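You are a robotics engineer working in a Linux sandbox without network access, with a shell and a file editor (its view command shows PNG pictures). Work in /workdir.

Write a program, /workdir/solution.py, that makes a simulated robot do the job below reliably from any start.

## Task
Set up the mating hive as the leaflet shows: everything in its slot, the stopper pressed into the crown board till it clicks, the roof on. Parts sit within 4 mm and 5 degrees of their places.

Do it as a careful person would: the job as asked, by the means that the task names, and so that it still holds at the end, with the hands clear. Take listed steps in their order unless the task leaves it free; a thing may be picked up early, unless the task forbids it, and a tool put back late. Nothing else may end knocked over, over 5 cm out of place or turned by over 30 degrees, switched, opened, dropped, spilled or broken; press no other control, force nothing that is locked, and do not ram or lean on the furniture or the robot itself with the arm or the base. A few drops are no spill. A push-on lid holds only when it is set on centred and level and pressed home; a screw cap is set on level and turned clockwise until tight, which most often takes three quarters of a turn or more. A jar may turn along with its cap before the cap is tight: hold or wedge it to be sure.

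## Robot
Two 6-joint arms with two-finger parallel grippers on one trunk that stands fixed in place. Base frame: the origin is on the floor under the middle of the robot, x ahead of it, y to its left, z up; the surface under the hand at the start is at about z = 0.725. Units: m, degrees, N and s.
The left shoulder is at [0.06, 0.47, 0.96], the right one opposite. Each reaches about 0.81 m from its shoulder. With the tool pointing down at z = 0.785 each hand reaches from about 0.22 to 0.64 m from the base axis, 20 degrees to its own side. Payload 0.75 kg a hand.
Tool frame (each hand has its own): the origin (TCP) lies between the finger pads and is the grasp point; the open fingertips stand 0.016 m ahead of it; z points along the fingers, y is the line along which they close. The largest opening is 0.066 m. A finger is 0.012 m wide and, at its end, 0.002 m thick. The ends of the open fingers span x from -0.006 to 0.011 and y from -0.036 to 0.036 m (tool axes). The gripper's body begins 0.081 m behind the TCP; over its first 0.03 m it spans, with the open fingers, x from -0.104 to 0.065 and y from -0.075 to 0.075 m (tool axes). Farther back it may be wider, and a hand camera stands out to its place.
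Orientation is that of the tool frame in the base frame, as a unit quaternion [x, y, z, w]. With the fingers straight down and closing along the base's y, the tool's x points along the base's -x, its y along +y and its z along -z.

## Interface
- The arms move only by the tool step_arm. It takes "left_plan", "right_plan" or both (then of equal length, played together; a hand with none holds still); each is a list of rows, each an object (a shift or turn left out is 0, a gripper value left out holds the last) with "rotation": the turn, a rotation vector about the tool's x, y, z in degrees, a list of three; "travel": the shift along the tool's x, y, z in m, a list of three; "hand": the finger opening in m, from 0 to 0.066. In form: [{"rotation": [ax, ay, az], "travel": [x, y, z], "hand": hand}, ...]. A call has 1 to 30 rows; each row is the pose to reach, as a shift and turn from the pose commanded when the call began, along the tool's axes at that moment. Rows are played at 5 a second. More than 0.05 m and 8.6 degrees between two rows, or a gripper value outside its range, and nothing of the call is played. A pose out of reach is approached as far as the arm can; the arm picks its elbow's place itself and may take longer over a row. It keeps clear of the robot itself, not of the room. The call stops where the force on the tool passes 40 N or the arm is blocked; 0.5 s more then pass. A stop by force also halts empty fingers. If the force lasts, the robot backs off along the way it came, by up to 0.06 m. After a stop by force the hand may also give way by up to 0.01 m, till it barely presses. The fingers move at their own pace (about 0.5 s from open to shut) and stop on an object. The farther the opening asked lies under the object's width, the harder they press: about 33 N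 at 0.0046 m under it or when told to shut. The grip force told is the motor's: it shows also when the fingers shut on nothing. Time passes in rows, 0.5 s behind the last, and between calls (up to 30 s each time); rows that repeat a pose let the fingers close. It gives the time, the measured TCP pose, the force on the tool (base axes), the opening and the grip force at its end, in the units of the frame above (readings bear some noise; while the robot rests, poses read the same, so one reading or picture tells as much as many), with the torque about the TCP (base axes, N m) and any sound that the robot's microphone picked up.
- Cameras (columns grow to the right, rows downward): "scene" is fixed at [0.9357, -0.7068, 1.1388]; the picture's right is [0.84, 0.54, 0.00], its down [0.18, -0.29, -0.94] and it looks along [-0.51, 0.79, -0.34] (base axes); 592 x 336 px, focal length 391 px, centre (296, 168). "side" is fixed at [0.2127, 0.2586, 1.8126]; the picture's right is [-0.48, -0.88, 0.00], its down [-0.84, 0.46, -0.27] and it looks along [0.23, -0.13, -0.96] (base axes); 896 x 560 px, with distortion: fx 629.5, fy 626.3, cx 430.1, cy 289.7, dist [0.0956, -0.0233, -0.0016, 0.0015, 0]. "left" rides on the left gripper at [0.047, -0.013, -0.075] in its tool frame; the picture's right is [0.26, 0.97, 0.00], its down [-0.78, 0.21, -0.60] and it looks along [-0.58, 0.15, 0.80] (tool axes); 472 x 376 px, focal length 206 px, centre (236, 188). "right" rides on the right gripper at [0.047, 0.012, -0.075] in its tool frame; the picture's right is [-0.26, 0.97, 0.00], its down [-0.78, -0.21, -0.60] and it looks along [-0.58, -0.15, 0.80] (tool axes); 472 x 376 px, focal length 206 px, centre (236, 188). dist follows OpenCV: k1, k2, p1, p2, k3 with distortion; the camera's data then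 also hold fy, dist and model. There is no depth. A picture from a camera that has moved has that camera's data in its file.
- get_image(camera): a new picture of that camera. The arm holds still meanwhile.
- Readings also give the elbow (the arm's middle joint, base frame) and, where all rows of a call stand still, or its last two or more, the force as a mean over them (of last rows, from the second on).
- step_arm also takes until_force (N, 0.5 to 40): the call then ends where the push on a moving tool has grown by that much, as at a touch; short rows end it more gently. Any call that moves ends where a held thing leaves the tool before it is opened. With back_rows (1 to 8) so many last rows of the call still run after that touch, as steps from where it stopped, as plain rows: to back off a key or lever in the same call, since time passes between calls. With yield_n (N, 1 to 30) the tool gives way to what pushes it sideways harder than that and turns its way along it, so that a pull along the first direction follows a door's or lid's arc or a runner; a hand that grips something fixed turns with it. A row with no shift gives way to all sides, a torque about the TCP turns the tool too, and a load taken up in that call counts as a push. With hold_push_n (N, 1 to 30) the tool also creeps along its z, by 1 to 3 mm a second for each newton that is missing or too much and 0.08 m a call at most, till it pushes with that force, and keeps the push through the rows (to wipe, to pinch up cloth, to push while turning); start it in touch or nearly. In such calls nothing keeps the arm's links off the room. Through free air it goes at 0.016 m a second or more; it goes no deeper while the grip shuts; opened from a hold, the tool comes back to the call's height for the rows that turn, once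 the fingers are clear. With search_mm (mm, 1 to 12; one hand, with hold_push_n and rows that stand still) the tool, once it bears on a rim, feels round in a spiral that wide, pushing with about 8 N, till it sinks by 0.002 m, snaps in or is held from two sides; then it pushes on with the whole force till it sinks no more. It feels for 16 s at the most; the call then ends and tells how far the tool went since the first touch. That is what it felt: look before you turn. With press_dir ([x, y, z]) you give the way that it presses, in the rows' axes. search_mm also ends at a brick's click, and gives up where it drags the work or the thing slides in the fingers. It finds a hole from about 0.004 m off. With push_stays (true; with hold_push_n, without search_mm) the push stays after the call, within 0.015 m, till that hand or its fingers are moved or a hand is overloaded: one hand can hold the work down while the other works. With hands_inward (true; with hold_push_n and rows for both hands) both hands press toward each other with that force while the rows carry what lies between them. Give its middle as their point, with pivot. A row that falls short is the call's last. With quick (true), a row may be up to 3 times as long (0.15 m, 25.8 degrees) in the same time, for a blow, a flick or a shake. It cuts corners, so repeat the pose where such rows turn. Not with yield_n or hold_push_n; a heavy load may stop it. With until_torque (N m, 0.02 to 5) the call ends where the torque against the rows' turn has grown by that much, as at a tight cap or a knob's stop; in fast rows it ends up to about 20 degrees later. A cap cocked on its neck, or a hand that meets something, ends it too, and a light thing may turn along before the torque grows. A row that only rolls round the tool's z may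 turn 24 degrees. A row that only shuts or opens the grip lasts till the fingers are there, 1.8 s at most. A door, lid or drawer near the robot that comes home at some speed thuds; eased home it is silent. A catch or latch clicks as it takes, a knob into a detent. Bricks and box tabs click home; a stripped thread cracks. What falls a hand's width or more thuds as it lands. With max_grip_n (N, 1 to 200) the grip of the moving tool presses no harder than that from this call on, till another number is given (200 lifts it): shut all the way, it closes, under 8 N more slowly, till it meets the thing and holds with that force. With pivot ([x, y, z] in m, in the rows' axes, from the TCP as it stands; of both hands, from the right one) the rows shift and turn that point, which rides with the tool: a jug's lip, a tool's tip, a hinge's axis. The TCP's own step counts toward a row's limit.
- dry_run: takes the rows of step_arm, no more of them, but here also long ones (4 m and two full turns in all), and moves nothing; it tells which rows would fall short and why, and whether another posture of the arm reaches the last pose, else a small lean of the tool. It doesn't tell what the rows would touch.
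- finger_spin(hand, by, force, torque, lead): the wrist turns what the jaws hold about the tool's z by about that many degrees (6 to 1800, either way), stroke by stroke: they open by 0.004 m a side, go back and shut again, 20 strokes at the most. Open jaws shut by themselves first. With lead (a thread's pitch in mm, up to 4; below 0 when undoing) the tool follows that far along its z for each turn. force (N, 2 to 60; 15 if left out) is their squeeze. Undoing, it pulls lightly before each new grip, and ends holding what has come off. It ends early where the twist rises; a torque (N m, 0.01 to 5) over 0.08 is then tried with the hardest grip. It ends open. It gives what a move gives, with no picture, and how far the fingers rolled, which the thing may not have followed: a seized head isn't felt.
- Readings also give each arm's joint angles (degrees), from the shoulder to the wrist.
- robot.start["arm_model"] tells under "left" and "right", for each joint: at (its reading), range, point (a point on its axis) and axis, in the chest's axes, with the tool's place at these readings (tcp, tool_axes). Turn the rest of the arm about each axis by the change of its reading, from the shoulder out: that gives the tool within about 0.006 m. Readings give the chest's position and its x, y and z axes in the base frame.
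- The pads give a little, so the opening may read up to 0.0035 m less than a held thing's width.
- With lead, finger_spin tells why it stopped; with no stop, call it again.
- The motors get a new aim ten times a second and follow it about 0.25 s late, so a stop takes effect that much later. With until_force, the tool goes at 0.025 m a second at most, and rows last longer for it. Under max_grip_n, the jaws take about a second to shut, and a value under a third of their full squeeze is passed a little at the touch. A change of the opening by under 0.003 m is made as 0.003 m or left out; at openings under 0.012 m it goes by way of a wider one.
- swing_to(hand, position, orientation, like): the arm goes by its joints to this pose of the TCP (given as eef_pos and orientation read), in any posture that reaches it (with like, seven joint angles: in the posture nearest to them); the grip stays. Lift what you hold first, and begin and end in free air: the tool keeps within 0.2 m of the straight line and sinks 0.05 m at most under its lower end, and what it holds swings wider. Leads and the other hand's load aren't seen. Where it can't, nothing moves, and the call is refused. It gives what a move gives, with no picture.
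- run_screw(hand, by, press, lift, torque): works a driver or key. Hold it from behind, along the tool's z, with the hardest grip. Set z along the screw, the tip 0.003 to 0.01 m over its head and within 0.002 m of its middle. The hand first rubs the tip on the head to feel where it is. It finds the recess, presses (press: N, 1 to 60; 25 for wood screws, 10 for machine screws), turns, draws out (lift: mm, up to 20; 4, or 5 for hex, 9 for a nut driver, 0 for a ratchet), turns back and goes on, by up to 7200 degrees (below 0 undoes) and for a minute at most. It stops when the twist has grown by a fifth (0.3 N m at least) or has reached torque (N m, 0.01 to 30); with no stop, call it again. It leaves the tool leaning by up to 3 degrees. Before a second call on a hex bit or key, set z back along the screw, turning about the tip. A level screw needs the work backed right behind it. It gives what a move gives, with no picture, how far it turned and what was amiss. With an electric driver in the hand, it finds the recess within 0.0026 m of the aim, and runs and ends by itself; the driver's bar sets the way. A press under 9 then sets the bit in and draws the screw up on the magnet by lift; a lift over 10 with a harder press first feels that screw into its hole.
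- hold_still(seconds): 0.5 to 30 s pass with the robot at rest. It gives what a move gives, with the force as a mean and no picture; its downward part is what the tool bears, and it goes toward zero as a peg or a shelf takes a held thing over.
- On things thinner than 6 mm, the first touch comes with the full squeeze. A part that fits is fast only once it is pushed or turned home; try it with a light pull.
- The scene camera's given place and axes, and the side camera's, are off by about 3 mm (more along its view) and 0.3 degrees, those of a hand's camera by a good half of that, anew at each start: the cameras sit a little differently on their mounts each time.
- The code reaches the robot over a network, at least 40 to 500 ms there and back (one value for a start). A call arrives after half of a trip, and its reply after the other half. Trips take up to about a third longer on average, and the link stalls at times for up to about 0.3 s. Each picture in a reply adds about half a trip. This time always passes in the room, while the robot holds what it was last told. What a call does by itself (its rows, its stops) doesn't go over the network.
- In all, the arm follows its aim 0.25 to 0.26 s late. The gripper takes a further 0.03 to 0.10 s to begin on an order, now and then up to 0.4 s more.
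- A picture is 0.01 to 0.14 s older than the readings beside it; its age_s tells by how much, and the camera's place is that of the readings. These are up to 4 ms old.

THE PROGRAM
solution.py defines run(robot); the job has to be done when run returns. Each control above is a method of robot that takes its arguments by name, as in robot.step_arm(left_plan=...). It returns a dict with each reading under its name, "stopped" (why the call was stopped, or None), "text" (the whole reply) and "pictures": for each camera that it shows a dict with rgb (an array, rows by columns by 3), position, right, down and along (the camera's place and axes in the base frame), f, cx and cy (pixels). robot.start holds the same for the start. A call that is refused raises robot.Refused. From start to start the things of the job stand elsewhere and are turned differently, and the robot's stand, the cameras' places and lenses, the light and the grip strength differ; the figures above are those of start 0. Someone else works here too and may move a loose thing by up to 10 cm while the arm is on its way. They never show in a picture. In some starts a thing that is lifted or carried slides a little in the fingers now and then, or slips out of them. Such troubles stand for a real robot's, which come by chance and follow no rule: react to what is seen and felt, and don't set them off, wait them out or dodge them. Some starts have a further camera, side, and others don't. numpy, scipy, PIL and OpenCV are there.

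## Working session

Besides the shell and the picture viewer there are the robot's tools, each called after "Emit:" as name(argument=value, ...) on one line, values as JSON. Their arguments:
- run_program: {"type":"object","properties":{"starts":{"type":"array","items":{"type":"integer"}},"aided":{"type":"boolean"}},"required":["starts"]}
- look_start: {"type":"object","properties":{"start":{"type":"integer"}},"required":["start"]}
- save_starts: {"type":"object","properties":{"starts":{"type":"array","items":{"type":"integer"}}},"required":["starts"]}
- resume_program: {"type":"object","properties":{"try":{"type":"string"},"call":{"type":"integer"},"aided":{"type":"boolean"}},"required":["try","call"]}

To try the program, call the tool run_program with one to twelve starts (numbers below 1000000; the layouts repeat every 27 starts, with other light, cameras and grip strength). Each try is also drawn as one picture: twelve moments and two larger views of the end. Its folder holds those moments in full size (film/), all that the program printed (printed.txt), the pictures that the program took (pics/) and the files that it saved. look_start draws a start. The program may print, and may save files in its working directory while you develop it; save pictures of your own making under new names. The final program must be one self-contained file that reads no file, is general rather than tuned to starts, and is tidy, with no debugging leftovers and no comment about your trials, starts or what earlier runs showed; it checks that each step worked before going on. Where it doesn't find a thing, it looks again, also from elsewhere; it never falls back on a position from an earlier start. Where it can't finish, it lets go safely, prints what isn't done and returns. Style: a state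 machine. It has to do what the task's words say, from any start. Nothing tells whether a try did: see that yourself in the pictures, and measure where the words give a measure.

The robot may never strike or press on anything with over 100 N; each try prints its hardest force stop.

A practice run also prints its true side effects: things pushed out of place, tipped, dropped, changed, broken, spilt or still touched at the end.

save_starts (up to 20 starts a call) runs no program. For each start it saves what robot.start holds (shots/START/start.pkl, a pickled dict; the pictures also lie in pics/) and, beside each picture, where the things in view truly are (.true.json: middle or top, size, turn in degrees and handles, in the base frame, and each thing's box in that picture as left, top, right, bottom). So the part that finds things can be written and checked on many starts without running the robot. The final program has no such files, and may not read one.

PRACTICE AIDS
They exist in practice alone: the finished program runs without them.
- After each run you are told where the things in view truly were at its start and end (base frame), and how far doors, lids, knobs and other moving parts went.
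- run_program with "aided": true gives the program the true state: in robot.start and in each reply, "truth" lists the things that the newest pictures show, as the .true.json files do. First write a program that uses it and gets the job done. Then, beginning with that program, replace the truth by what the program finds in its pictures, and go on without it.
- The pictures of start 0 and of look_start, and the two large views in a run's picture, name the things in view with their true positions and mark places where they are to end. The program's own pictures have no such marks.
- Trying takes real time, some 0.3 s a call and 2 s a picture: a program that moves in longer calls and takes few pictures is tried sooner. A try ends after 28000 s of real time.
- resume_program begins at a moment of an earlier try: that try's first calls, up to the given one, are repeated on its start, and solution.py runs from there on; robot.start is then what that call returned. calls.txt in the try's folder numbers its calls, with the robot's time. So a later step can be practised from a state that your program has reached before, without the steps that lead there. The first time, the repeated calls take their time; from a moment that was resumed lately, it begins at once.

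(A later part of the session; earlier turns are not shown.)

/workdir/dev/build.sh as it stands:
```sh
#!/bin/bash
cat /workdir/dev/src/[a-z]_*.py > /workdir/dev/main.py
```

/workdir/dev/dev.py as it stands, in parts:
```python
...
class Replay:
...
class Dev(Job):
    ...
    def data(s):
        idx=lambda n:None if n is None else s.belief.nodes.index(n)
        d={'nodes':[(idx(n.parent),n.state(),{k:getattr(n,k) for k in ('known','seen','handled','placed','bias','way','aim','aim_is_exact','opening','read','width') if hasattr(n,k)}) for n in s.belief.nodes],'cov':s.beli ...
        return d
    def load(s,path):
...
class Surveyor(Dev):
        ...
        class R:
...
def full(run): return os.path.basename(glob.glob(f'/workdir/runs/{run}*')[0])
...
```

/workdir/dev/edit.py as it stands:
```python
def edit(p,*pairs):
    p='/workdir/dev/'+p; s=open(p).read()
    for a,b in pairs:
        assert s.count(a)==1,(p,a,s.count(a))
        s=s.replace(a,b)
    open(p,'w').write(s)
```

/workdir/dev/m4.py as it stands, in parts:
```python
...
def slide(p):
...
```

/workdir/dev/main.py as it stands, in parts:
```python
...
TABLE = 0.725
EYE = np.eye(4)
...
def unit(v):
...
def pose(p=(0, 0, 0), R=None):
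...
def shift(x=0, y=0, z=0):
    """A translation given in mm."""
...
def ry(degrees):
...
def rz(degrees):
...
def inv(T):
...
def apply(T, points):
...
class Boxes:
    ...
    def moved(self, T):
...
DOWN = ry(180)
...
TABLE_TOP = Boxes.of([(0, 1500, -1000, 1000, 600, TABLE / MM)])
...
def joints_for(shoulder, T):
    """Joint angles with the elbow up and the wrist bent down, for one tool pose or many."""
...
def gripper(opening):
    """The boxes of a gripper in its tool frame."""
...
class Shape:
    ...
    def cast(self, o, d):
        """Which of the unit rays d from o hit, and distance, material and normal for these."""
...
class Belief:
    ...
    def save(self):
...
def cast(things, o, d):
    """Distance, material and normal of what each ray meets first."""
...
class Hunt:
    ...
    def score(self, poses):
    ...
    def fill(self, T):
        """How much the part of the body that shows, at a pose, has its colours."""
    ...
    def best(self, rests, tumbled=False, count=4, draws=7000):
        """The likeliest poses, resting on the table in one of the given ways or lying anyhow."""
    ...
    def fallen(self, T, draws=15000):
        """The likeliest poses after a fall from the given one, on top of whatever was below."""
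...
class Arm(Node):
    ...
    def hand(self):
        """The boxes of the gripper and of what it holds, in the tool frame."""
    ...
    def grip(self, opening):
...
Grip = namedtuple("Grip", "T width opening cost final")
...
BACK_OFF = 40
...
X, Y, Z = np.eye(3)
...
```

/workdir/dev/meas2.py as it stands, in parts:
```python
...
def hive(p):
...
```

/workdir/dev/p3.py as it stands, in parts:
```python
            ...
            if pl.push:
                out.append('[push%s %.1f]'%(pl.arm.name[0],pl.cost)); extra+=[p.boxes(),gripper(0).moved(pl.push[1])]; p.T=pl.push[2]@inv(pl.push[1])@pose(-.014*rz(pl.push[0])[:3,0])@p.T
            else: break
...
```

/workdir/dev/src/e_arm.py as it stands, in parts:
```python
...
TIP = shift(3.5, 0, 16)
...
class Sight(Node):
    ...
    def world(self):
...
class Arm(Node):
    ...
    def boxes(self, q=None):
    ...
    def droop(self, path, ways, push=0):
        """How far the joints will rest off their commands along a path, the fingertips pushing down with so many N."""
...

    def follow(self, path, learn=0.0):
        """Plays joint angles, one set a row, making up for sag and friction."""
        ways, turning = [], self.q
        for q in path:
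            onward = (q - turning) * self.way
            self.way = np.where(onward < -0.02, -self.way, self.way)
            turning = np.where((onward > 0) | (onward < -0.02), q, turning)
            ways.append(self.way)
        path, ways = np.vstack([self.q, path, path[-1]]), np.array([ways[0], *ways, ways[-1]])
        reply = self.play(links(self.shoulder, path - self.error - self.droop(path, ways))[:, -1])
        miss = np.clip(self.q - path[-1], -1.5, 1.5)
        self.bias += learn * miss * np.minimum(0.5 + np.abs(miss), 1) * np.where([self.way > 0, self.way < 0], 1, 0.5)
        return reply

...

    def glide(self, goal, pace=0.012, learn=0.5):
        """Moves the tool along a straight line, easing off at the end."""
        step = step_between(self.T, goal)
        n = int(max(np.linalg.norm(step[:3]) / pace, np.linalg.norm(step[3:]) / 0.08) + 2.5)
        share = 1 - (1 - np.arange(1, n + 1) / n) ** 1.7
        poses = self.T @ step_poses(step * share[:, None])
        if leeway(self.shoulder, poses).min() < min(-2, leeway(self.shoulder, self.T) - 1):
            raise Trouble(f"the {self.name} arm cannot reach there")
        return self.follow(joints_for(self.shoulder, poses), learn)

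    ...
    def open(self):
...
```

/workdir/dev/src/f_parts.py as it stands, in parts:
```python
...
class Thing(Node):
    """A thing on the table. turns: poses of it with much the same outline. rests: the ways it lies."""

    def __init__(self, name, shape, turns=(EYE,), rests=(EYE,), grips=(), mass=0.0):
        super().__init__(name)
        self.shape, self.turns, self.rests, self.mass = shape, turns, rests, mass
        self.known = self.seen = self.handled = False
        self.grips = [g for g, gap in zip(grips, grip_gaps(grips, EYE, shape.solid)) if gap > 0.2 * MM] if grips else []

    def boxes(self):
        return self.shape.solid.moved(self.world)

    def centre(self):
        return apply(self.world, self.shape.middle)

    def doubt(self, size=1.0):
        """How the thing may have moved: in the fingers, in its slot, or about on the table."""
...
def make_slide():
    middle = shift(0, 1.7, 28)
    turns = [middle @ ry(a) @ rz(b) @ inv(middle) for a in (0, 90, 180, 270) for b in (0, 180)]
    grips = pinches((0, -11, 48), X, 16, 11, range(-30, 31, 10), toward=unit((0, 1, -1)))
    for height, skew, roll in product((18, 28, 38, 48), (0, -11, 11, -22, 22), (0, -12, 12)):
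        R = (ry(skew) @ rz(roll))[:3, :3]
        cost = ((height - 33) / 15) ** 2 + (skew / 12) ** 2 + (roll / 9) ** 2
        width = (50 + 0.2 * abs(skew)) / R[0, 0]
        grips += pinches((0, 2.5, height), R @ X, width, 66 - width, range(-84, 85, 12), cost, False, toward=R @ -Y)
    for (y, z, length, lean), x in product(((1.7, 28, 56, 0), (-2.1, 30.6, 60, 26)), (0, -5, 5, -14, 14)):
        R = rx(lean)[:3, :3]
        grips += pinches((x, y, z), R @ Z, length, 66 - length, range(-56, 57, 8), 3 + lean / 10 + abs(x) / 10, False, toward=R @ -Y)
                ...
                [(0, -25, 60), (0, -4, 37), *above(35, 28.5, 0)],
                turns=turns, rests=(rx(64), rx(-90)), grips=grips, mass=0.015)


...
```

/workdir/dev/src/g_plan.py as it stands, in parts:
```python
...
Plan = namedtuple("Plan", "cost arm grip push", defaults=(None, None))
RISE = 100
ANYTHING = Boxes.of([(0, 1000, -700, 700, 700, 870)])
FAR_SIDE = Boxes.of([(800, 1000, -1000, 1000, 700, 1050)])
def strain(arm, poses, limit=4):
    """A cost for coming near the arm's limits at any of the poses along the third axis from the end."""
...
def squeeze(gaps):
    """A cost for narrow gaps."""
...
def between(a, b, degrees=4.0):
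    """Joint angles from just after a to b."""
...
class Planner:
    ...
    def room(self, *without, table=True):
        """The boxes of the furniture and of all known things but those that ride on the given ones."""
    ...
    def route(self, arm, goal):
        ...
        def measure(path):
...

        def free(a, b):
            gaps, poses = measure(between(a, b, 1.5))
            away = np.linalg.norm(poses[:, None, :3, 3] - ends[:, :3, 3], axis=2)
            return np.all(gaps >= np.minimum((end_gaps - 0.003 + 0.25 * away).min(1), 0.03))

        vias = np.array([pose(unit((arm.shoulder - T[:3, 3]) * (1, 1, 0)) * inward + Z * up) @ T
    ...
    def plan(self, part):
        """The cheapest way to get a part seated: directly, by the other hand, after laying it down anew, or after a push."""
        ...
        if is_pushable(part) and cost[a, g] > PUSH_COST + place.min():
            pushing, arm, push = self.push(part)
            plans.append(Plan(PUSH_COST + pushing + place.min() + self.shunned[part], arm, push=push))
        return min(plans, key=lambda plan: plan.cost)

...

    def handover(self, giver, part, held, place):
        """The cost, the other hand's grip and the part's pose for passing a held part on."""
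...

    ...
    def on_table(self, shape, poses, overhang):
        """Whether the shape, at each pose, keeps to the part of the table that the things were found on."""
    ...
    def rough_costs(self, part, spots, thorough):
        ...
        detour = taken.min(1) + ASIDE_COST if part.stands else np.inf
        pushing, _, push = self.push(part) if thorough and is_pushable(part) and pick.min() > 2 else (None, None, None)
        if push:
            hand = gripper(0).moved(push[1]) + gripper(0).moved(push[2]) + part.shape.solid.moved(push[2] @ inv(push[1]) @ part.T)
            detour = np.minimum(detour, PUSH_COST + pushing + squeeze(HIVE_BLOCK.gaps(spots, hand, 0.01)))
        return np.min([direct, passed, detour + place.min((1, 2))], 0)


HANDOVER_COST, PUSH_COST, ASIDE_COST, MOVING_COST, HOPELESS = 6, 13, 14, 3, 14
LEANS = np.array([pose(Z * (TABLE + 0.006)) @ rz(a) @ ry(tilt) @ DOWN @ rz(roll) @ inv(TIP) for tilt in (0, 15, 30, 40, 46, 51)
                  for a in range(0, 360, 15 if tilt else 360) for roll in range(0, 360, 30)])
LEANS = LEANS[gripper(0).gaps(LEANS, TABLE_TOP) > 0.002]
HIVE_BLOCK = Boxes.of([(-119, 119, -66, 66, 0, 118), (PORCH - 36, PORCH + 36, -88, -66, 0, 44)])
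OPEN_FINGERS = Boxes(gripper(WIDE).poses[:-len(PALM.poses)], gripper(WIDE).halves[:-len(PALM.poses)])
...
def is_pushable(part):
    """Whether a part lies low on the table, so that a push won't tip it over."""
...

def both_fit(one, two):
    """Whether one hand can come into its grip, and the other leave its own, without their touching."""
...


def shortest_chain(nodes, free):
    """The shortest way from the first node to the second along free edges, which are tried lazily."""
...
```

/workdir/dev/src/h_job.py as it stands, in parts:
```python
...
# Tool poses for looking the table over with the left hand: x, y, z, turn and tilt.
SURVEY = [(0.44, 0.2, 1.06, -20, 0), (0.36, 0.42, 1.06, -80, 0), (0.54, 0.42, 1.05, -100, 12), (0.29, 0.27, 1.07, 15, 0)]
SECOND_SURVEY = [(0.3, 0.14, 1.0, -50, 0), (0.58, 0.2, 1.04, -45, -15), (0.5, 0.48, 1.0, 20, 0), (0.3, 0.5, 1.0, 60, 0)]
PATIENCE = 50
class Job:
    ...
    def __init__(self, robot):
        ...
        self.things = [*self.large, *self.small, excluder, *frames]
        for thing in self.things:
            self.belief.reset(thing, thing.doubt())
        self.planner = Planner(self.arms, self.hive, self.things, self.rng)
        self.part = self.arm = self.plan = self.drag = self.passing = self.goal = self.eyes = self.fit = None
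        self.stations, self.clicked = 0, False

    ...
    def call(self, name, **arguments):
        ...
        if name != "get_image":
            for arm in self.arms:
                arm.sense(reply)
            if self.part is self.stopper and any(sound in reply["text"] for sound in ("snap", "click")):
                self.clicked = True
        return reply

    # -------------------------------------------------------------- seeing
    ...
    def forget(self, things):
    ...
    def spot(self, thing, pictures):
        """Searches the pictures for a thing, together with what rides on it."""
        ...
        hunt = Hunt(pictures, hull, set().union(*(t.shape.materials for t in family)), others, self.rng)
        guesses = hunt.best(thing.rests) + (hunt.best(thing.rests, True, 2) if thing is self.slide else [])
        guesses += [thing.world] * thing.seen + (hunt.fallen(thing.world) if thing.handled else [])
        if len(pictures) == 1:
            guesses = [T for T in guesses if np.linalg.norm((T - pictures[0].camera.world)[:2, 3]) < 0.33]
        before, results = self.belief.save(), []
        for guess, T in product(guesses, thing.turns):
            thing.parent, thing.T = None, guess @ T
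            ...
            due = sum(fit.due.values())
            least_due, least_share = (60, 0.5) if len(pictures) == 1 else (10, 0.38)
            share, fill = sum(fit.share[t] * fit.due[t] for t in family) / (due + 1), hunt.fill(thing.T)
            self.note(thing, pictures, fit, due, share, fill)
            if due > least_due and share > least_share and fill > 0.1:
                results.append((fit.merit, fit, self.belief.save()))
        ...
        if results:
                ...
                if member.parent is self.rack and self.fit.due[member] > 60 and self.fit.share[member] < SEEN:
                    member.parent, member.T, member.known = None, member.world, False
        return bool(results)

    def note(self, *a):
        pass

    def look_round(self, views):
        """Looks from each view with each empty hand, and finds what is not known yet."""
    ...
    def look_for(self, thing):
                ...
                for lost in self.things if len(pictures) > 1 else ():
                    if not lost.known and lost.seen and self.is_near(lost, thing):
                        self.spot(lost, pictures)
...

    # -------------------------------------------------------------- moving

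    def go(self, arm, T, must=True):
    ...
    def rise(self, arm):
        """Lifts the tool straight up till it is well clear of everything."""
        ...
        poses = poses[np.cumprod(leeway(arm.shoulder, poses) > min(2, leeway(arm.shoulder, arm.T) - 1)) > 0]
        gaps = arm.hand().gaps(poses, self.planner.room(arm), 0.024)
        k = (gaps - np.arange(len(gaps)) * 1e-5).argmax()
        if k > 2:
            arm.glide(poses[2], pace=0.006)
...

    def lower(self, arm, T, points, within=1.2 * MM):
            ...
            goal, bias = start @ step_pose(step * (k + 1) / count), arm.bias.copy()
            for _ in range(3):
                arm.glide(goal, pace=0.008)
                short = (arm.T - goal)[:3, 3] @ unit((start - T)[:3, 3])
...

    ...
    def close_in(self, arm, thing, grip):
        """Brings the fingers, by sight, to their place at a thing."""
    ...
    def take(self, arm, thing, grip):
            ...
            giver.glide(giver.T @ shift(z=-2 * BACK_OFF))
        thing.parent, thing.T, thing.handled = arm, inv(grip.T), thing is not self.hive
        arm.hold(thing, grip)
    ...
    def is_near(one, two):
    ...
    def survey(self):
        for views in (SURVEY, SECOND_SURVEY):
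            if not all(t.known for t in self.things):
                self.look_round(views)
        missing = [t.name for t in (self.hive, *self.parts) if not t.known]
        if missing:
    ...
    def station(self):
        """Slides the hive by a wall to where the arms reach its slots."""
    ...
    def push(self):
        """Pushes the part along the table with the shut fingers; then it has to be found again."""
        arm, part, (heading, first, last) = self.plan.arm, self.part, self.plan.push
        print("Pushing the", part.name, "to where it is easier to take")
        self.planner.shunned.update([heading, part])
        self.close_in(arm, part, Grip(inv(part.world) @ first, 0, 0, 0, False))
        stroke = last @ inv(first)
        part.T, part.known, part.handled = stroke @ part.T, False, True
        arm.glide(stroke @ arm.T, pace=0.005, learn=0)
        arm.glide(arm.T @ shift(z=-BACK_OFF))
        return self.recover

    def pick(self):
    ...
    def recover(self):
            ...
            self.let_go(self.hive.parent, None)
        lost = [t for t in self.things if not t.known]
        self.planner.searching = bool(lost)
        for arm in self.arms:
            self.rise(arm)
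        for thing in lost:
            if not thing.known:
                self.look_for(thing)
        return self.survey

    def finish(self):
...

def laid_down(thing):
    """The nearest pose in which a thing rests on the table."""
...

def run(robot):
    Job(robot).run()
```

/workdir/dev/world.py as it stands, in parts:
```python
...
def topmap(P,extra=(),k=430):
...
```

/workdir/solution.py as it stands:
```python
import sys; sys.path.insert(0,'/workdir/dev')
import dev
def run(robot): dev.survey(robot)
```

```bash
cd /workdir/dev; python3 - <<'EOF'
from edit import edit
edit('src/f_parts.py',
("""    \"\"\"A thing on the table. turns: poses of it with much the same outline. rests: the ways it lies.\"\"\"

    def __init__(self, name, shape, turns=(EYE,), rests=(EYE,), grips=(), mass=0.0):
        super().__init__(name)
        self.shape, self.turns, self.rests, self.mass = shape, turns, rests, mass
        self.known = self.seen = self.handled = False
""","""    \"\"\"A thing on the table. turns: poses of it with much the same outline. rests: the ways it lies.
    tumbles: it may also lie anyhow. known: its pose holds now. seen: its pose tells where to look.\"\"\"

    def __init__(self, name, shape, turns=(EYE,), rests=(EYE,), grips=(), mass=0.0, tumbles=False):
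        super().__init__(name)
        self.shape, self.turns, self.rests, self.mass, self.tumbles = shape, turns, rests, mass, tumbles
        self.known = self.seen = False
"""),
("grips=grips, mass=0.015)","grips=grips, mass=0.015, tumbles=True)"))
edit('src/h_job.py',
("""SURVEY = [(0.44, 0.2, 1.06, -20, 0), (0.36, 0.42, 1.06, -80, 0), (0.54, 0.42, 1.05, -100, 12), (0.29, 0.27, 1.07, 15, 0)]
SECOND_SURVEY = [(0.3, 0.14, 1.0, -50, 0), (0.58,""","""SURVEY = [(0.44, 0.2, 1.06, -20, 0), (0.32, 0.17, 1.06, -65, 0), (0.29, 0.27, 1.07, 15, 0),
          (0.36, 0.42, 1.06, -80, 0), (0.54, 0.42, 1.05, -100, 12)]
SECOND_SURVEY = [(0.36, 0.08, 1.0, -120, 0), (0.58,"""),
("""        guesses = hunt.best(thing.rests) + (hunt.best(thing.rests, True, 2) if thing is self.slide else [])
        guesses += [thing.world] * thing.seen + (hunt.fallen(thing.world) if thing.handled else [])
        if len(pictures) == 1:
            guesses = [T for T in guesses if np.linalg.norm((T - pictures[0].camera.world)[:2, 3]) < 0.33]
        before, results = self.belief.save(), []
""","""        guesses = hunt.best(thing.rests) + (hunt.best(thing.rests, True, 2) if thing.tumbles else [])
        if thing.seen:
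            guesses += [thing.world] + (hunt.fallen(thing.world) if thing.tumbles else [])
        if len(pictures) == 1:
            guesses = [T for T in guesses if np.linalg.norm((T - pictures[0].camera.world)[:2, 3]) < 0.33]
        before, results = self.belief.save(), []
"""),
("""            least_due, least_share = (60, 0.5) if len(pictures) == 1 else (10, 0.38)
""","""            least_due, least_share = (60, 0.5) if len(pictures) == 1 else (25, 0.33)
"""),
("and fill > 0.1:","and fill > (0.7 if len(pictures) == 1 else 0.55):"),
("""                    member.parent, member.T, member.known = None, member.world, False
        return bool(results)
""","""                    member.parent, member.T, member.known = None, member.world, False
        elif guesses and len(pictures) > 1 and not thing.known:
            likeliest = guesses[hunt.score(np.array(guesses)).argmax()]
            if hunt.fill(likeliest) > 0.45:
                thing.parent, thing.T, thing.seen = None, likeliest, True
        return bool(results)
"""),
("""        for thing in self.things:
            if not thing.known:
                self.spot(thing, pictures)

    def look_for""","""        for thing in self.things:
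            if not thing.known and thing.parent is not self.rack or thing is self.hive and not self.stations:
                self.spot(thing, pictures)

    def look_for"""),
("""                    if not lost.known and lost.seen and self.is_near(lost, thing):""",
 """                    if not lost.known and lost.seen and self.is_near(lost, thing) and (not lost.parent or lost.parent.known):"""),
("""            if not all(t.known for t in self.things):
                self.look_round(views)
        missing""","""            if not all(t.known for t in (self.things if self.planner.ground is None else (self.hive, *self.parts))):
                vague = [] if self.slide.known else [self.slide]
                self.look_round(views)
                self.forget(vague)
                self.look_closer()
        missing"""),
("""    # -------------------------------------------------------------- moving
""","""    def look_closer(self):
        for thing in self.things:
            if thing.seen and not thing.known:
                self.look_for(thing)

    # -------------------------------------------------------------- moving
"""),
("""        lost = [t for t in self.things if not t.known]
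        self.planner.searching = bool(lost)
        for arm in self.arms:
            self.rise(arm)
        for thing in lost:
            if not thing.known:
                self.look_for(thing)
        return self.survey
""","""        for arm in self.arms:
            self.rise(arm)
        self.planner.searching = not all(t.known for t in self.things if t.seen)
        self.look_closer()
        return self.survey
"""),
("thing.parent, thing.T, thing.handled = arm, inv(grip.T), thing is not self.hive","thing.parent, thing.T, thing.tumbles = arm, inv(grip.T), thing is not self.hive"),
("part.T, part.known, part.handled = stroke","part.T, part.known, part.tumbles = stroke"),
("""        gaps = arm.hand().gaps(poses, self.planner.room(arm), 0.024)
        k = (gaps - np.arange(len(gaps)) * 1e-5).argmax()
""","""        gaps = arm.hand().gaps(poses, self.planner.room(arm), 0.033)
        k = (gaps == 0.033).argmax() if gaps.max() == 0.033 else (gaps + np.arange(len(gaps)) * 0.002).argmax()
"""))
edit('src/g_plan.py',
("""        def free(a, b):
            gaps, poses = measure(between(a, b, 1.5))
            away = np.linalg.norm(poses[:, None, :3, 3] - ends[:, :3, 3], axis=2)
            return np.all(gaps >= np.minimum((end_gaps - 0.003 + 0.25 * away).min(1), 0.03))
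""","""        def free(a, b):
            gaps, poses = measure(between(a, b, 1.5))
            away = np.linalg.norm(poses[:, None, :3, 3] - ends[:, :3, 3], axis=2)
            return np.all(gaps >= np.minimum((end_gaps - 0.003 + 8 * margin * away).min(1), margin))
"""),
("""        for _ in range(3):
            chain = shortest_chain(nodes, free)""","""        for margin in (0.03, 0.03, 0.02, 0.012):
            chain = shortest_chain(nodes, free)"""))
edit('dev.py',("('known','seen','handled',","('known','seen','tumbles',"))
EOF
./build.sh; grep -n handled src/*.py; sed -n '/def push(self, part)/,/return best/p' src/g_plan.py | head -3
```

```text
    def push(self, part):
        """The best push of a light part with the fingertips to where it lies free and near: cost, arm and tool poses."""
        room, around, others = self.room(), self.room(part), self.room(part, table=False)
```

```bash
cd /workdir/dev; python3 - <<'EOF'
from edit import edit
import re
s=open('src/g_plan.py').read()
a=s.index("    def push(self, part):"); b=s.index("    def handover(")
s=s[:a]+'''    def push(self, part):
        """The best push of a light part with the fingertips to where it lies free and near."""
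        room, around, others = self.room(), self.room(part), self.room(part, table=False)
        centre, hand, best = part.centre(), gripper(0), Plan(np.inf, None)
        for heading, length in product(range(0, 360, 15), (0.03, 0.06)):
            way = rz(heading)[:3, 0]
            shifts = np.array([pose(way * d) for d in np.linspace(0, length, 4)])
            gaps = part.shape.solid.gaps(shifts @ part.T, others, 0.05)
            if gaps[1:].min() < min(gaps[0], 0.012) or not self.on_table(part.shape, shifts[-1:] @ part.T, 0.02)[0]:
                continue
            far = min(np.linalg.norm((centre + length * way - arm.shoulder)[:2]) for arm in self.arms)
            cost = 20 * max(far - 0.55, 0) + 60 * (0.05 - gaps[-1]) + self.shunned[heading]
            for (tip, lead, weight, extra), arm in product(touches(part, way), self.arms):
                tools = pose(tip) @ LEANS[:, None]
                poses = np.concatenate([pose(lead) @ tools @ shift(z=-BACK_OFF), pose(lead) @ tools, shifts @ tools], 1)
                costs = cost + extra + strain(arm, poses) / 2 + 1 + LEANS[:, 2, 2]
                k = np.argsort(costs)[:min(60, (costs < best.cost).sum())]
                if len(k):
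                    ahead, behind = hand.gaps(poses[k, :2], room, 0.008), hand.gaps(poses[k, 2:], around, 0.008)
                    clear = np.hstack([ahead.reshape(len(k), -1), behind.reshape(len(k), -1)]).min(1)
                    costs = costs[k] + squeeze(clear + 0.002 * (clear > 0.002))
                    if costs.min() < best.cost:
                        best = Plan(costs.min(), arm, push=Push(heading, weight, *poses[k[costs.argmin()], (1, 2, -1)]))
        return best

'''+s[b:]
open('src/g_plan.py','w').write(s)
edit('src/g_plan.py',
("RISE = 100\n","Push = namedtuple(\"Push\", \"heading weight ready first last\")\nRISE = 100\n"),
("""            pushing, arm, push = self.push(part)
            plans.append(Plan(PUSH_COST + pushing + place.min() + self.shunned[part], arm, push=push))
""","""            pushing = self.push(part)
            plans.append(pushing._replace(cost=PUSH_COST + pushing.cost + place.min() + self.shunned[part]))
"""),
("""        pushing, _, push = self.push(part) if thorough and is_pushable(part) and pick.min() > 2 else (None, None, None)
        if push:
            hand = gripper(0).moved(push[1]) + gripper(0).moved(push[2]) + part.shape.solid.moved(push[2] @ inv(push[1]) @ part.T)
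            detour = np.minimum(detour, PUSH_COST + pushing + squeeze(HIVE_BLOCK.gaps(spots, hand, 0.01)))
""","""        cost, _, _, push = self.push(part) if thorough and is_pushable(part) and pick.min() > 2 else Plan(np.inf, None)
        if push:
            swept = part.boxes().moved(push.last @ inv(push.first))
            for T in (push.ready @ shift(z=-BACK_OFF), push.ready, push.last):
                swept += gripper(0).moved(T)
            detour = np.minimum(detour, PUSH_COST + cost + squeeze(HIVE_BLOCK.gaps(spots, swept, 0.01)))
"""),
("""LEANS = np.array([pose(Z * (TABLE + 0.006)) @ rz(a) @ ry(tilt) @ DOWN @ rz(roll) @ inv(TIP) for tilt in (0, 15, 30, 40, 46, 51)
                  for a in range(0, 360, 15 if tilt else 360) for roll in range(0, 360, 30)])
LEANS = LEANS[gripper(0).gaps(LEANS, TABLE_TOP) > 0.002]
""","""LEANS = np.array([rz(a) @ ry(tilt) @ DOWN @ rz(roll) @ inv(TIP) for tilt in (0, 15, 30, 40, 46, 51)
                  for a in range(0, 360, 15 if tilt else 360) for roll in range(0, 360, 30)])
LEANS = LEANS[gripper(0).gaps(pose(Z * (TABLE + 0.006)) @ LEANS, TABLE_TOP) > 0.002]
"""),
("def both_fit(","""def touches(part, way):
    \"\"\"Where the fingertips can move a part a given way, from behind or by bearing on its top:
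    the point, the shift from there to where they come down, the force to bear with and a cost.\"\"\"
    hull, centre = apply(part.T, part.shape.hull), part.centre()
    rear = centre - way * ((centre - hull) @ way).max()
    for height in (0.006, 0.016):
        if hull[:, 2].max() > TABLE + height - 0.003:
            yield np.r_[rear[:2], TABLE + height], -0.014 * way, 0, 100 * (height - 0.006)
    depth, _, normal = cast([part], centre + Z / 10, -Z[None])
    if normal[0] @ unit(Z - 0.5 * way) > 0.82 and depth[0] < 1 and np.abs(laid_down(part) - part.T).max() < 0.12:
        yield centre + Z * (0.1 - depth[0]), 0.009 * Z, 5, 1.5


def laid_down(thing):
    \"\"\"The nearest pose in which a thing rests on the table.\"\"\"
    rest = max(thing.rests, key=lambda R: R[2, :3] @ thing.world[2, :3])
    flat = thing.world[:3, :3] @ rest[:3, :3].T
    T = rz(math.degrees(math.atan2(flat[1, 0] - flat[0, 1], flat[0, 0] + flat[1, 1]))) @ rest
    T[:3, 3] = thing.centre() - apply(T, thing.shape.middle)
    T[2, 3] += TABLE - apply(T, thing.shape.hull)[:, 2].min()
    return T


def both_fit("""))
s=open('src/h_job.py').read()
a=s.index("def laid_down(thing):"); b=s.index("def run(robot):")
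open('src/h_job.py','w').write(s[:a]+s[b:])
edit('src/h_job.py',
("""        arm, part, (heading, first, last) = self.plan.arm, self.part, self.plan.push
        print("Pushing the", part.name, "to where it is easier to take")
        self.planner.shunned.update([heading, part])
        self.close_in(arm, part, Grip(inv(part.world) @ first, 0, 0, 0, False))
        stroke = last @ inv(first)
        part.T, part.known, part.tumbles = stroke @ part.T, False, True
        arm.glide(stroke @ arm.T, pace=0.005, learn=0)
        arm.glide(arm.T @ shift(z=-BACK_OFF))
        return self.recover
""","""        arm, part, push = self.plan.arm, self.part, self.plan.push
        print("Pushing the", part.name, "to where it is easier to take")
        self.planner.shunned.update([push.heading, part])
        self.close_in(arm, part, Grip(inv(part.world) @ push.ready, 0, 0, 0, False))
        first, last = (T @ inv(push.ready) @ arm.T for T in (push.first, push.last))
        part.T, part.known, part.tumbles = last @ inv(first) @ part.T, False, True
        for T in (first, last):
            arm.glide(T, pace=0.005, learn=0, push=push.weight)
        arm.glide(shift(z=15) @ arm.T @ shift(z=-BACK_OFF), learn=0)
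        return self.recover
"""),
("            if not thing.known and thing.parent is not self.rack or thing is self.hive and not self.stations:",
 "            if is_sought(thing) or thing is self.hive and not self.stations:"),
("                    if not lost.known and lost.seen and self.is_near(lost, thing) and (not lost.parent or lost.parent.known):",
 "                    if is_sought(lost) and lost.seen and self.is_near(lost, thing):"),
("            if thing.seen and not thing.known:\n                self.look_for(thing)","            if is_sought(thing) and thing.seen:\n                self.look_for(thing)"),
("def run(robot):","""def is_sought(thing):
    \"\"\"Whether a thing has to be searched for by itself, and not with what it rides on.\"\"\"
    return not thing.known and (thing.parent is None or isinstance(thing.parent, Thing) and thing.parent.known)


def run(robot):"""))
edit('src/e_arm.py',
("def follow(self, path, learn=0.0):","def follow(self, path, learn=0.0, push=0):"),
("self.droop(path, ways))[:, -1])","self.droop(path, ways, push))[:, -1])"),
("def glide(self, goal, pace=0.012, learn=0.5):","def glide(self, goal, pace=0.012, learn=0.5, push=0):"),
("joints_for(self.shoulder, poses), learn)","joints_for(self.shoulder, poses), learn, push)"))
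edit('p3.py',("""extra+=[p.boxes(),gripper(0).moved(pl.push[1])]; p.T=pl.push[2]@inv(pl.push[1])@pose(-.014*rz(pl.push[0])[:3,0])@p.T""","""out.append('w%d h%d'%(pl.push.weight,pl.push.heading)); extra+=[p.boxes(),gripper(0).moved(pl.push.first)]; p.T=pl.push.last@inv(pl.push.first)@p.T"""))
EOF
./build.sh; cat > s2.py <<'EOF'
from dev import *
from world import topmap
from common import save, sheet
name=full(sys.argv[1]); r=Replay(name); job=Dev(r); job.load(f'/workdir/runs/{name}/st/{int(sys.argv[2]):04d}.pkl')
P=job.planner; p=job.slide; t0=time.time()
pl=P.plan(p); print(pl.cost,pl.arm and pl.arm.name,pl.push and pl.push[:2],time.time()-t0)
d=P.station(job.parts); print(d and d[0],time.time()-t0); ex=[]
if d: ex=[job.hive.boxes()]; job.hive.T=d[3][-1]
pl=P.plan(p); print(pl.cost,pl.arm and pl.arm.name,pl.push and pl.push[:2])
if pl.push: ex+=[gripper(0).moved(pl.push.first)]; print(joints_for(pl.arm.shoulder,pl.push.first))
save('s2.png',topmap(P,ex,600))
EOF
python3 s2.py 025_start5 38; python3 s2.py 025_start5 66;  python3 p3.py 5 10 11 4 13 0
```

```text
inf left None 0.9330520629882812
0.76 6.336615800857544
17.856015936981315 right (135, 5)
[ 40.58  67.56  43.82 -13.74  29.81 -39.88]
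inf left None 1.4155008792877197
1.4 7.134359359741211
17.853126541160645 right (135, 5)
[ 40.68  67.51  44.31 -14.04  29.41 -39.48]
 5 [dragl18] [pushr 17.8] w5 h165 [pushl 16.2] w0 h240 [pushl 17.9] w0 h240  infl  0.0r  0.0r  0.6r  0.2r  3.5r  8.3r  0.0l  0.1r  0.0l 29.2s
10 [dragl31] 10.9r  0.2r  1.0l  0.4r  0.4r  0.5r  2.8r  0.0l  0.4r  0.0l 18.9s
11 [dragl15] [pushr 17.5] w5 h195  8.9r  0.0r  0.0r  0.0r  0.0r  0.2r  2.3r  0.0l  0.4r  0.1l 9.3s
 4 [dragl39] [pushr 17.0] w0 h75  9.3r  0.0r  0.0r  0.0r  0.0r  0.1r  1.3r  0.0l  0.0r  0.0l 19.1s
13 [dragl32] 12.3r  0.0r  0.0r  0.0r  0.0r  0.1r  1.3r  0.0l  0.1r  0.0l 10.4s
 0 [dragl16]  7.8r  1.6r  0.2l  1.6r  1.2r  1.1r  2.9r  0.0l  0.9r  0.0l 8.8s
```

```bash
cd /workdir/dev; ls; wc -l src/*.py main.py; cat build.sh stub.sh; cat dev.py
```

```text
__pycache__
build.sh
c1.pkl
c1.py
cal.py
cal2.py
calls.py
common.py
dev.py
e1.pkl
e1.py
e2.py
e3.py
edit.py
ex.py
f1.py
j1.pkl
j1.py
j2.pkl
j2.py
j3.py
j4.py
j5.pkl
j5.py
j6.py
jc.py
kin.py
lint.py
m1.py
m2.py
m3.py
m4.py
main.py
meas.py
meas2.py
p1.py
p2.py
p3.py
pr.sh
rematch.py
s1.py
s2.py
s3.py
s4.pkl
s4.py
s5.py
show.py
src
stub.sh
t1.py
vis.py
world.py
x1.py
x2.py
x3.py
x4.py
x5.py
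zz.py
   256 src/a_geometry.py
   165 src/b_things.py
   321 src/c_vision.py
   132 src/d_search.py
   207 src/e_arm.py
   144 src/f_parts.py
   407 src/g_plan.py
   556 src/h_job.py
  2188 main.py
  4376 total
#!/bin/bash
cat /workdir/dev/src/[a-z]_*.py > /workdir/dev/main.py
#!/bin/bash
# stub.sh [run call]
if [ -n "$1" ]; then R="('$(basename /workdir/runs/$1*)',$2)"; else R=None; fi
echo "import sys; sys.path.insert(0,'/workdir/dev')
import dev
def run(robot): dev.run(robot,$R)" > /workdir/solution.py
"""Development harness: logs, overlays, replay."""
import os
os.environ.setdefault('OMP_NUM_THREADS','1'); os.environ.setdefault('OPENBLAS_NUM_THREADS','1')
import sys, time, pickle, traceback, glob, re
sys.path.insert(0,'/workdir/dev')
import main
from main import *
from world import true_pose, NAMES
np.set_printoptions(precision=2,suppress=True,linewidth=200)
class Logged:
    def __init__(s,r):
        s.t0=time.time(); s.r=r; s.start=r.start; s.Refused=r.Refused; s.n=0; s.clock=0; s.truth={}; s.f=open('log.pkl','wb'); s.put('start',{},r.start)
    def put(s,name,a,rep):
        pickle.dump((name,a,rep),s.f); s.f.flush()
        if isinstance(rep,dict):
            s.clock=rep.get('clock',s.clock)
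            if rep.get('truth'): s.truth=rep['truth']
    def __getattr__(s,name):
        def f(**a):
            try: rep=getattr(s.r,name)(**a)
            except s.Refused as e: s.put(name,a,str(e)); raise
            s.n+=1; s.put(name,a,rep)
            if time.time()-s.t0>1500: raise TimeoutError('dev limit')
            if name!='get_image':
                extra=[l for l in rep['text'].split('\n') if l.strip() and not l.startswith(('clock','left_','right_','chest','left joints allow','right joints allow','stops so far'))]
                if extra: print('   [%d] %s'%(s.n,' | '.join(extra)[:400]))
            return rep
        return f
def read_log(run):
    f=open(f'/workdir/runs/{run}/log.pkl','rb'); out=[]
    while True:
        try: out.append(pickle.load(f))
        except EOFError: return out
def read_first(run): return pickle.load(open(f'/workdir/runs/{run}/log.pkl','rb'))[2]
class Replay:
    class Refused(Exception): pass
    def __init__(s,run): s.L=read_log(run); s.start=s.L[0][2]; s.i=0; s.n=0; s.clock=0; s.truth={}
    def __getattr__(s,name):
        def f(**a):
            s.i+=1
            if s.i>=len(s.L): raise SystemExit('end of log')
            n,b,rep=s.L[s.i]
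            if n!=name or set(a)!=set(b) and name!='get_image' or a.get('camera')!=b.get('camera'): raise SystemExit(f'diverged at {s.i}: {name} {list(a)} vs {n} {list(b)}')
            if isinstance(rep,str): raise s.Refused(rep)
            s.n+=1; s.clock=rep.get('clock',s.clock)
            if rep.get('truth'): s.truth=rep['truth']
            return rep
        return f
def overlay(job,pictures,things,tag,k=2):
    ims=[]; dots=[]
    for p in pictures[:4]:
        im=cv2.resize(p.rgb,None,fx=k,fy=k,interpolation=cv2.INTER_CUBIC)
        for t in things:
            o=Outline(p,t,list(dict.fromkeys(job.known()+[t])),900)
            if not len(o.points): continue
            score,at=o.profile(3.5,0.5); v=(score*np.exp(-0.5*at**2)).max(1)
            for u,x in zip((p.project(apply(t.world,o.points))+.5)*k-.5,v): im[int(round(u[1])),int(round(u[0]))]=(0,255,0) if x>.45 else (0,0,255) if x>.15 else (255,0,255)
        ims.append(im)
    os.makedirs('ov',exist_ok=True); cv2.imwrite(f'ov/{job.robot.n:04d}_{tag}.jpg',np.hstack(ims)[...,::-1],[1,92,cv2.IMWRITE_JPEG_SAMPLING_FACTOR,cv2.IMWRITE_JPEG_SAMPLING_FACTOR_444])
def short(t): return t.name.replace('comb frame ','fr').split()[-1][:6]
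def vs_truth(job,things):
    out=[]
    for t in things:
        c=[u for u in job.robot.truth or () if t.name.startswith(u['name'])]
        if c and t.name!='leaflet':
            u=min(c,key=lambda u:np.linalg.norm(u['centre']-t.centre())); T=t.world
            out.append('%s%s y%+.0f t%.0f/%.0f'%(short(t),((t.centre()-u['centre'])*1000).round(0),(math.degrees(math.atan2(T[1,0],T[0,0]))-u['yaw']+90)%180-90,math.degrees(math.acos(min(1,T[2,2]))),u['tilt']))
    return ' '.join(out)
class Dev(Job):
    def say(s,*a): print('%4d %5.0fs'%(s.robot.n,s.robot.clock),*a,flush=True)
    depth=0
    def match(s,pictures,things):
        if not s.depth: s.snap(pictures,things)
        t0=time.process_time(); s.depth+=1; lost=super().match(pictures,things); s.depth-=1
        if s.depth: return lost
        f=s.fit; txt=' '.join('%s %.2f/%.0f'%(short(t),f.share[t],f.due[t]) for t in f.things if f.due[t]>1)
        held=[t for t in things if t in s.parts and (isinstance(t.parent,Arm) or t.parent is s.hive) and s.hive in things and t is s.part]
        for t in held:
            g=min(t.goals,key=lambda g:angle_between(g,inv(s.hive.world)@t.world)); e=step_between(g,inv(s.hive.world)@t.world)
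            txt+=' | off %s %s'%((g[:3,:3]@e[:3]*1000).round(1),np.degrees(g[:3,:3]@e[3:]).round(1))
        s.say('match',''.join(p.camera.arm.name[0] for p in pictures),txt,'LOST '+str([t.name for t in lost]) if lost else '','%.1fs'%(time.process_time()-t0),vs_truth(s,things[:2]))
        overlay(s,pictures,things,'m'); return lost
    def spot(s,thing,pictures):
        t0=time.process_time(); ok=super().spot(thing,pictures)
        if ok or len(pictures)>1: s.say('spot',thing.name,len(pictures),ok,'%.2f/%.0f'%(s.fit.share[thing],s.fit.due[thing]) if ok else '',thing.centre().round(3),'%.1fs'%(time.process_time()-t0),vs_truth(s,[thing]) if ok else '')
        if ok: overlay(s,list({p:0 for p,t in s.fit.pairs}),s.family(thing),'s'+short(thing))
        return ok
    def lower(s,arm,T,points,*a):
        ok=super().lower(arm,T,points,*a)
        s.say('   lower',ok,((arm.T-T)[:3,3]*1000).round(1),'miss %.1f'%(arm.miss(T,points)*1000),'F',arm.force); return ok
    def take(s,arm,thing,grip):
        T=thing.world@grip.T
        s.say('take',arm.name,thing.name,'tilt %.0f'%math.degrees(math.acos(np.clip(-T[2,2],-1,1))),'q',joints_for(arm.shoulder,T).round(0),'w %.1f'%(grip.width*1000)); super().take(arm,thing,grip); s.say('   width %.1f'%(arm.width*1000))
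    def choose(s):
        if not getattr(s,'told',0): s.told=1; s.say('ALL',vs_truth(s,s.known()),[a.error for a in s.arms])
        s.dump(); return super().choose()
    def photo(s,arm):
        p=super().photo(arm); p.n=s.robot.n; return p
    def snap(s,pictures,things):
        with open('snaps.pkl','ab') as f: pickle.dump(dict(s.data(),n=s.robot.n,pics=[p.n for p in pictures],things=[s.things.index(t) for t in things],part=s.part and s.things.index(s.part)),f)
    def dump(s): os.makedirs('st',exist_ok=True); pickle.dump(s.data(),open(f'st/{s.robot.n:04d}.pkl','wb'))
    def data(s):
        idx=lambda n:None if n is None else s.belief.nodes.index(n)
        d={'nodes':[(idx(n.parent),n.state(),{k:getattr(n,k) for k in ('known','seen','tumbles','placed','bias','way','aim','aim_is_exact','opening','read','width') if hasattr(n,k)}) for n in s.belief.nodes],'cov':s.belief.cov,'stations':s.stations,'ground':s.planner.ground}
        return d
    def load(s,path):
        d=pickle.load(open(path,'rb')) if isinstance(path,str) else path; N=s.belief.nodes
        for n,(p,st,more) in zip(N,d['nodes']):
            n.parent=None if p is None else N[p]; n.__dict__.update(more); n.nudge(st,np.zeros(6))
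        s.belief.cov=d['cov']; s.stations=d['stations']; s.planner.ground=d.get('ground'); s.planner.searching=False
        for t in s.things: t.seen=t.seen or t.known
class Surveyor(Dev):
    def survey(s):
        s.look_round(SURVEY); s.say('ALL',vs_truth(s,s.known()),[a.error for a in s.arms]); s.dump()
def survey(robot):
    out=sys.stdout; sys.stdout=open('log.txt','w'); Surveyor(Logged(robot)).run(); sys.stdout.close(); sys.stdout=out
def run(robot,resume=None):
    out=sys.stdout; sys.stdout=open('log.txt','w',buffering=1)
    try: run_(robot,resume)
    finally: sys.stdout.close(); sys.stdout=out
    L=open('log.txt').read().split('\n'); c=Counter(re.sub(r'[0-9.]{3,}','',l)[:70] for l in L if l.startswith(('Trouble','Not done','The hive is','Traceback')))
    print('; '.join('%s x%d'%kv for kv in c.items()),'|',L[-2][:160])
def run_(robot,resume=None):
    t0=time.time()
    if resume:
        class R:
            start=dict(robot.start,**{k:v for k,v in read_first(resume[0]).items() if k not in('truth',)})
            def __getattr__(s,n): return getattr(robot,n)
        r=Logged(R()); job=Dev(r); job.load(f'/workdir/runs/{resume[0]}/st/{resume[1]:04d}.pkl'); r.n=resume[1]
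    else: r=Logged(robot); job=Dev(r)
    try: job.run()
    except Exception: traceback.print_exc(file=sys.stdout)
    job.say('END placed',[short(p) for p in job.parts if p.placed],'real %.0fs'%(time.time()-t0))
def full(run): return os.path.basename(glob.glob(f'/workdir/runs/{run}*')[0])
def resumed(run):
    m=re.search(r"\('(\w+)',(\d+)\)",open(f'/workdir/runs/{run}/solution.py').read()); return m and (m[1],int(m[2]))
if __name__=='__main__':
    os.system('rm -rf /tmp/rp'); os.makedirs('/tmp/rp'); os.chdir('/tmp/rp'); name=full(sys.argv[1]); r=Replay(name); job=Dev(r); R=resumed(name)
    if R: job.load(f'/workdir/runs/{R[0]}/st/{R[1]:04d}.pkl'); r.n=R[1]
    job.run()
```

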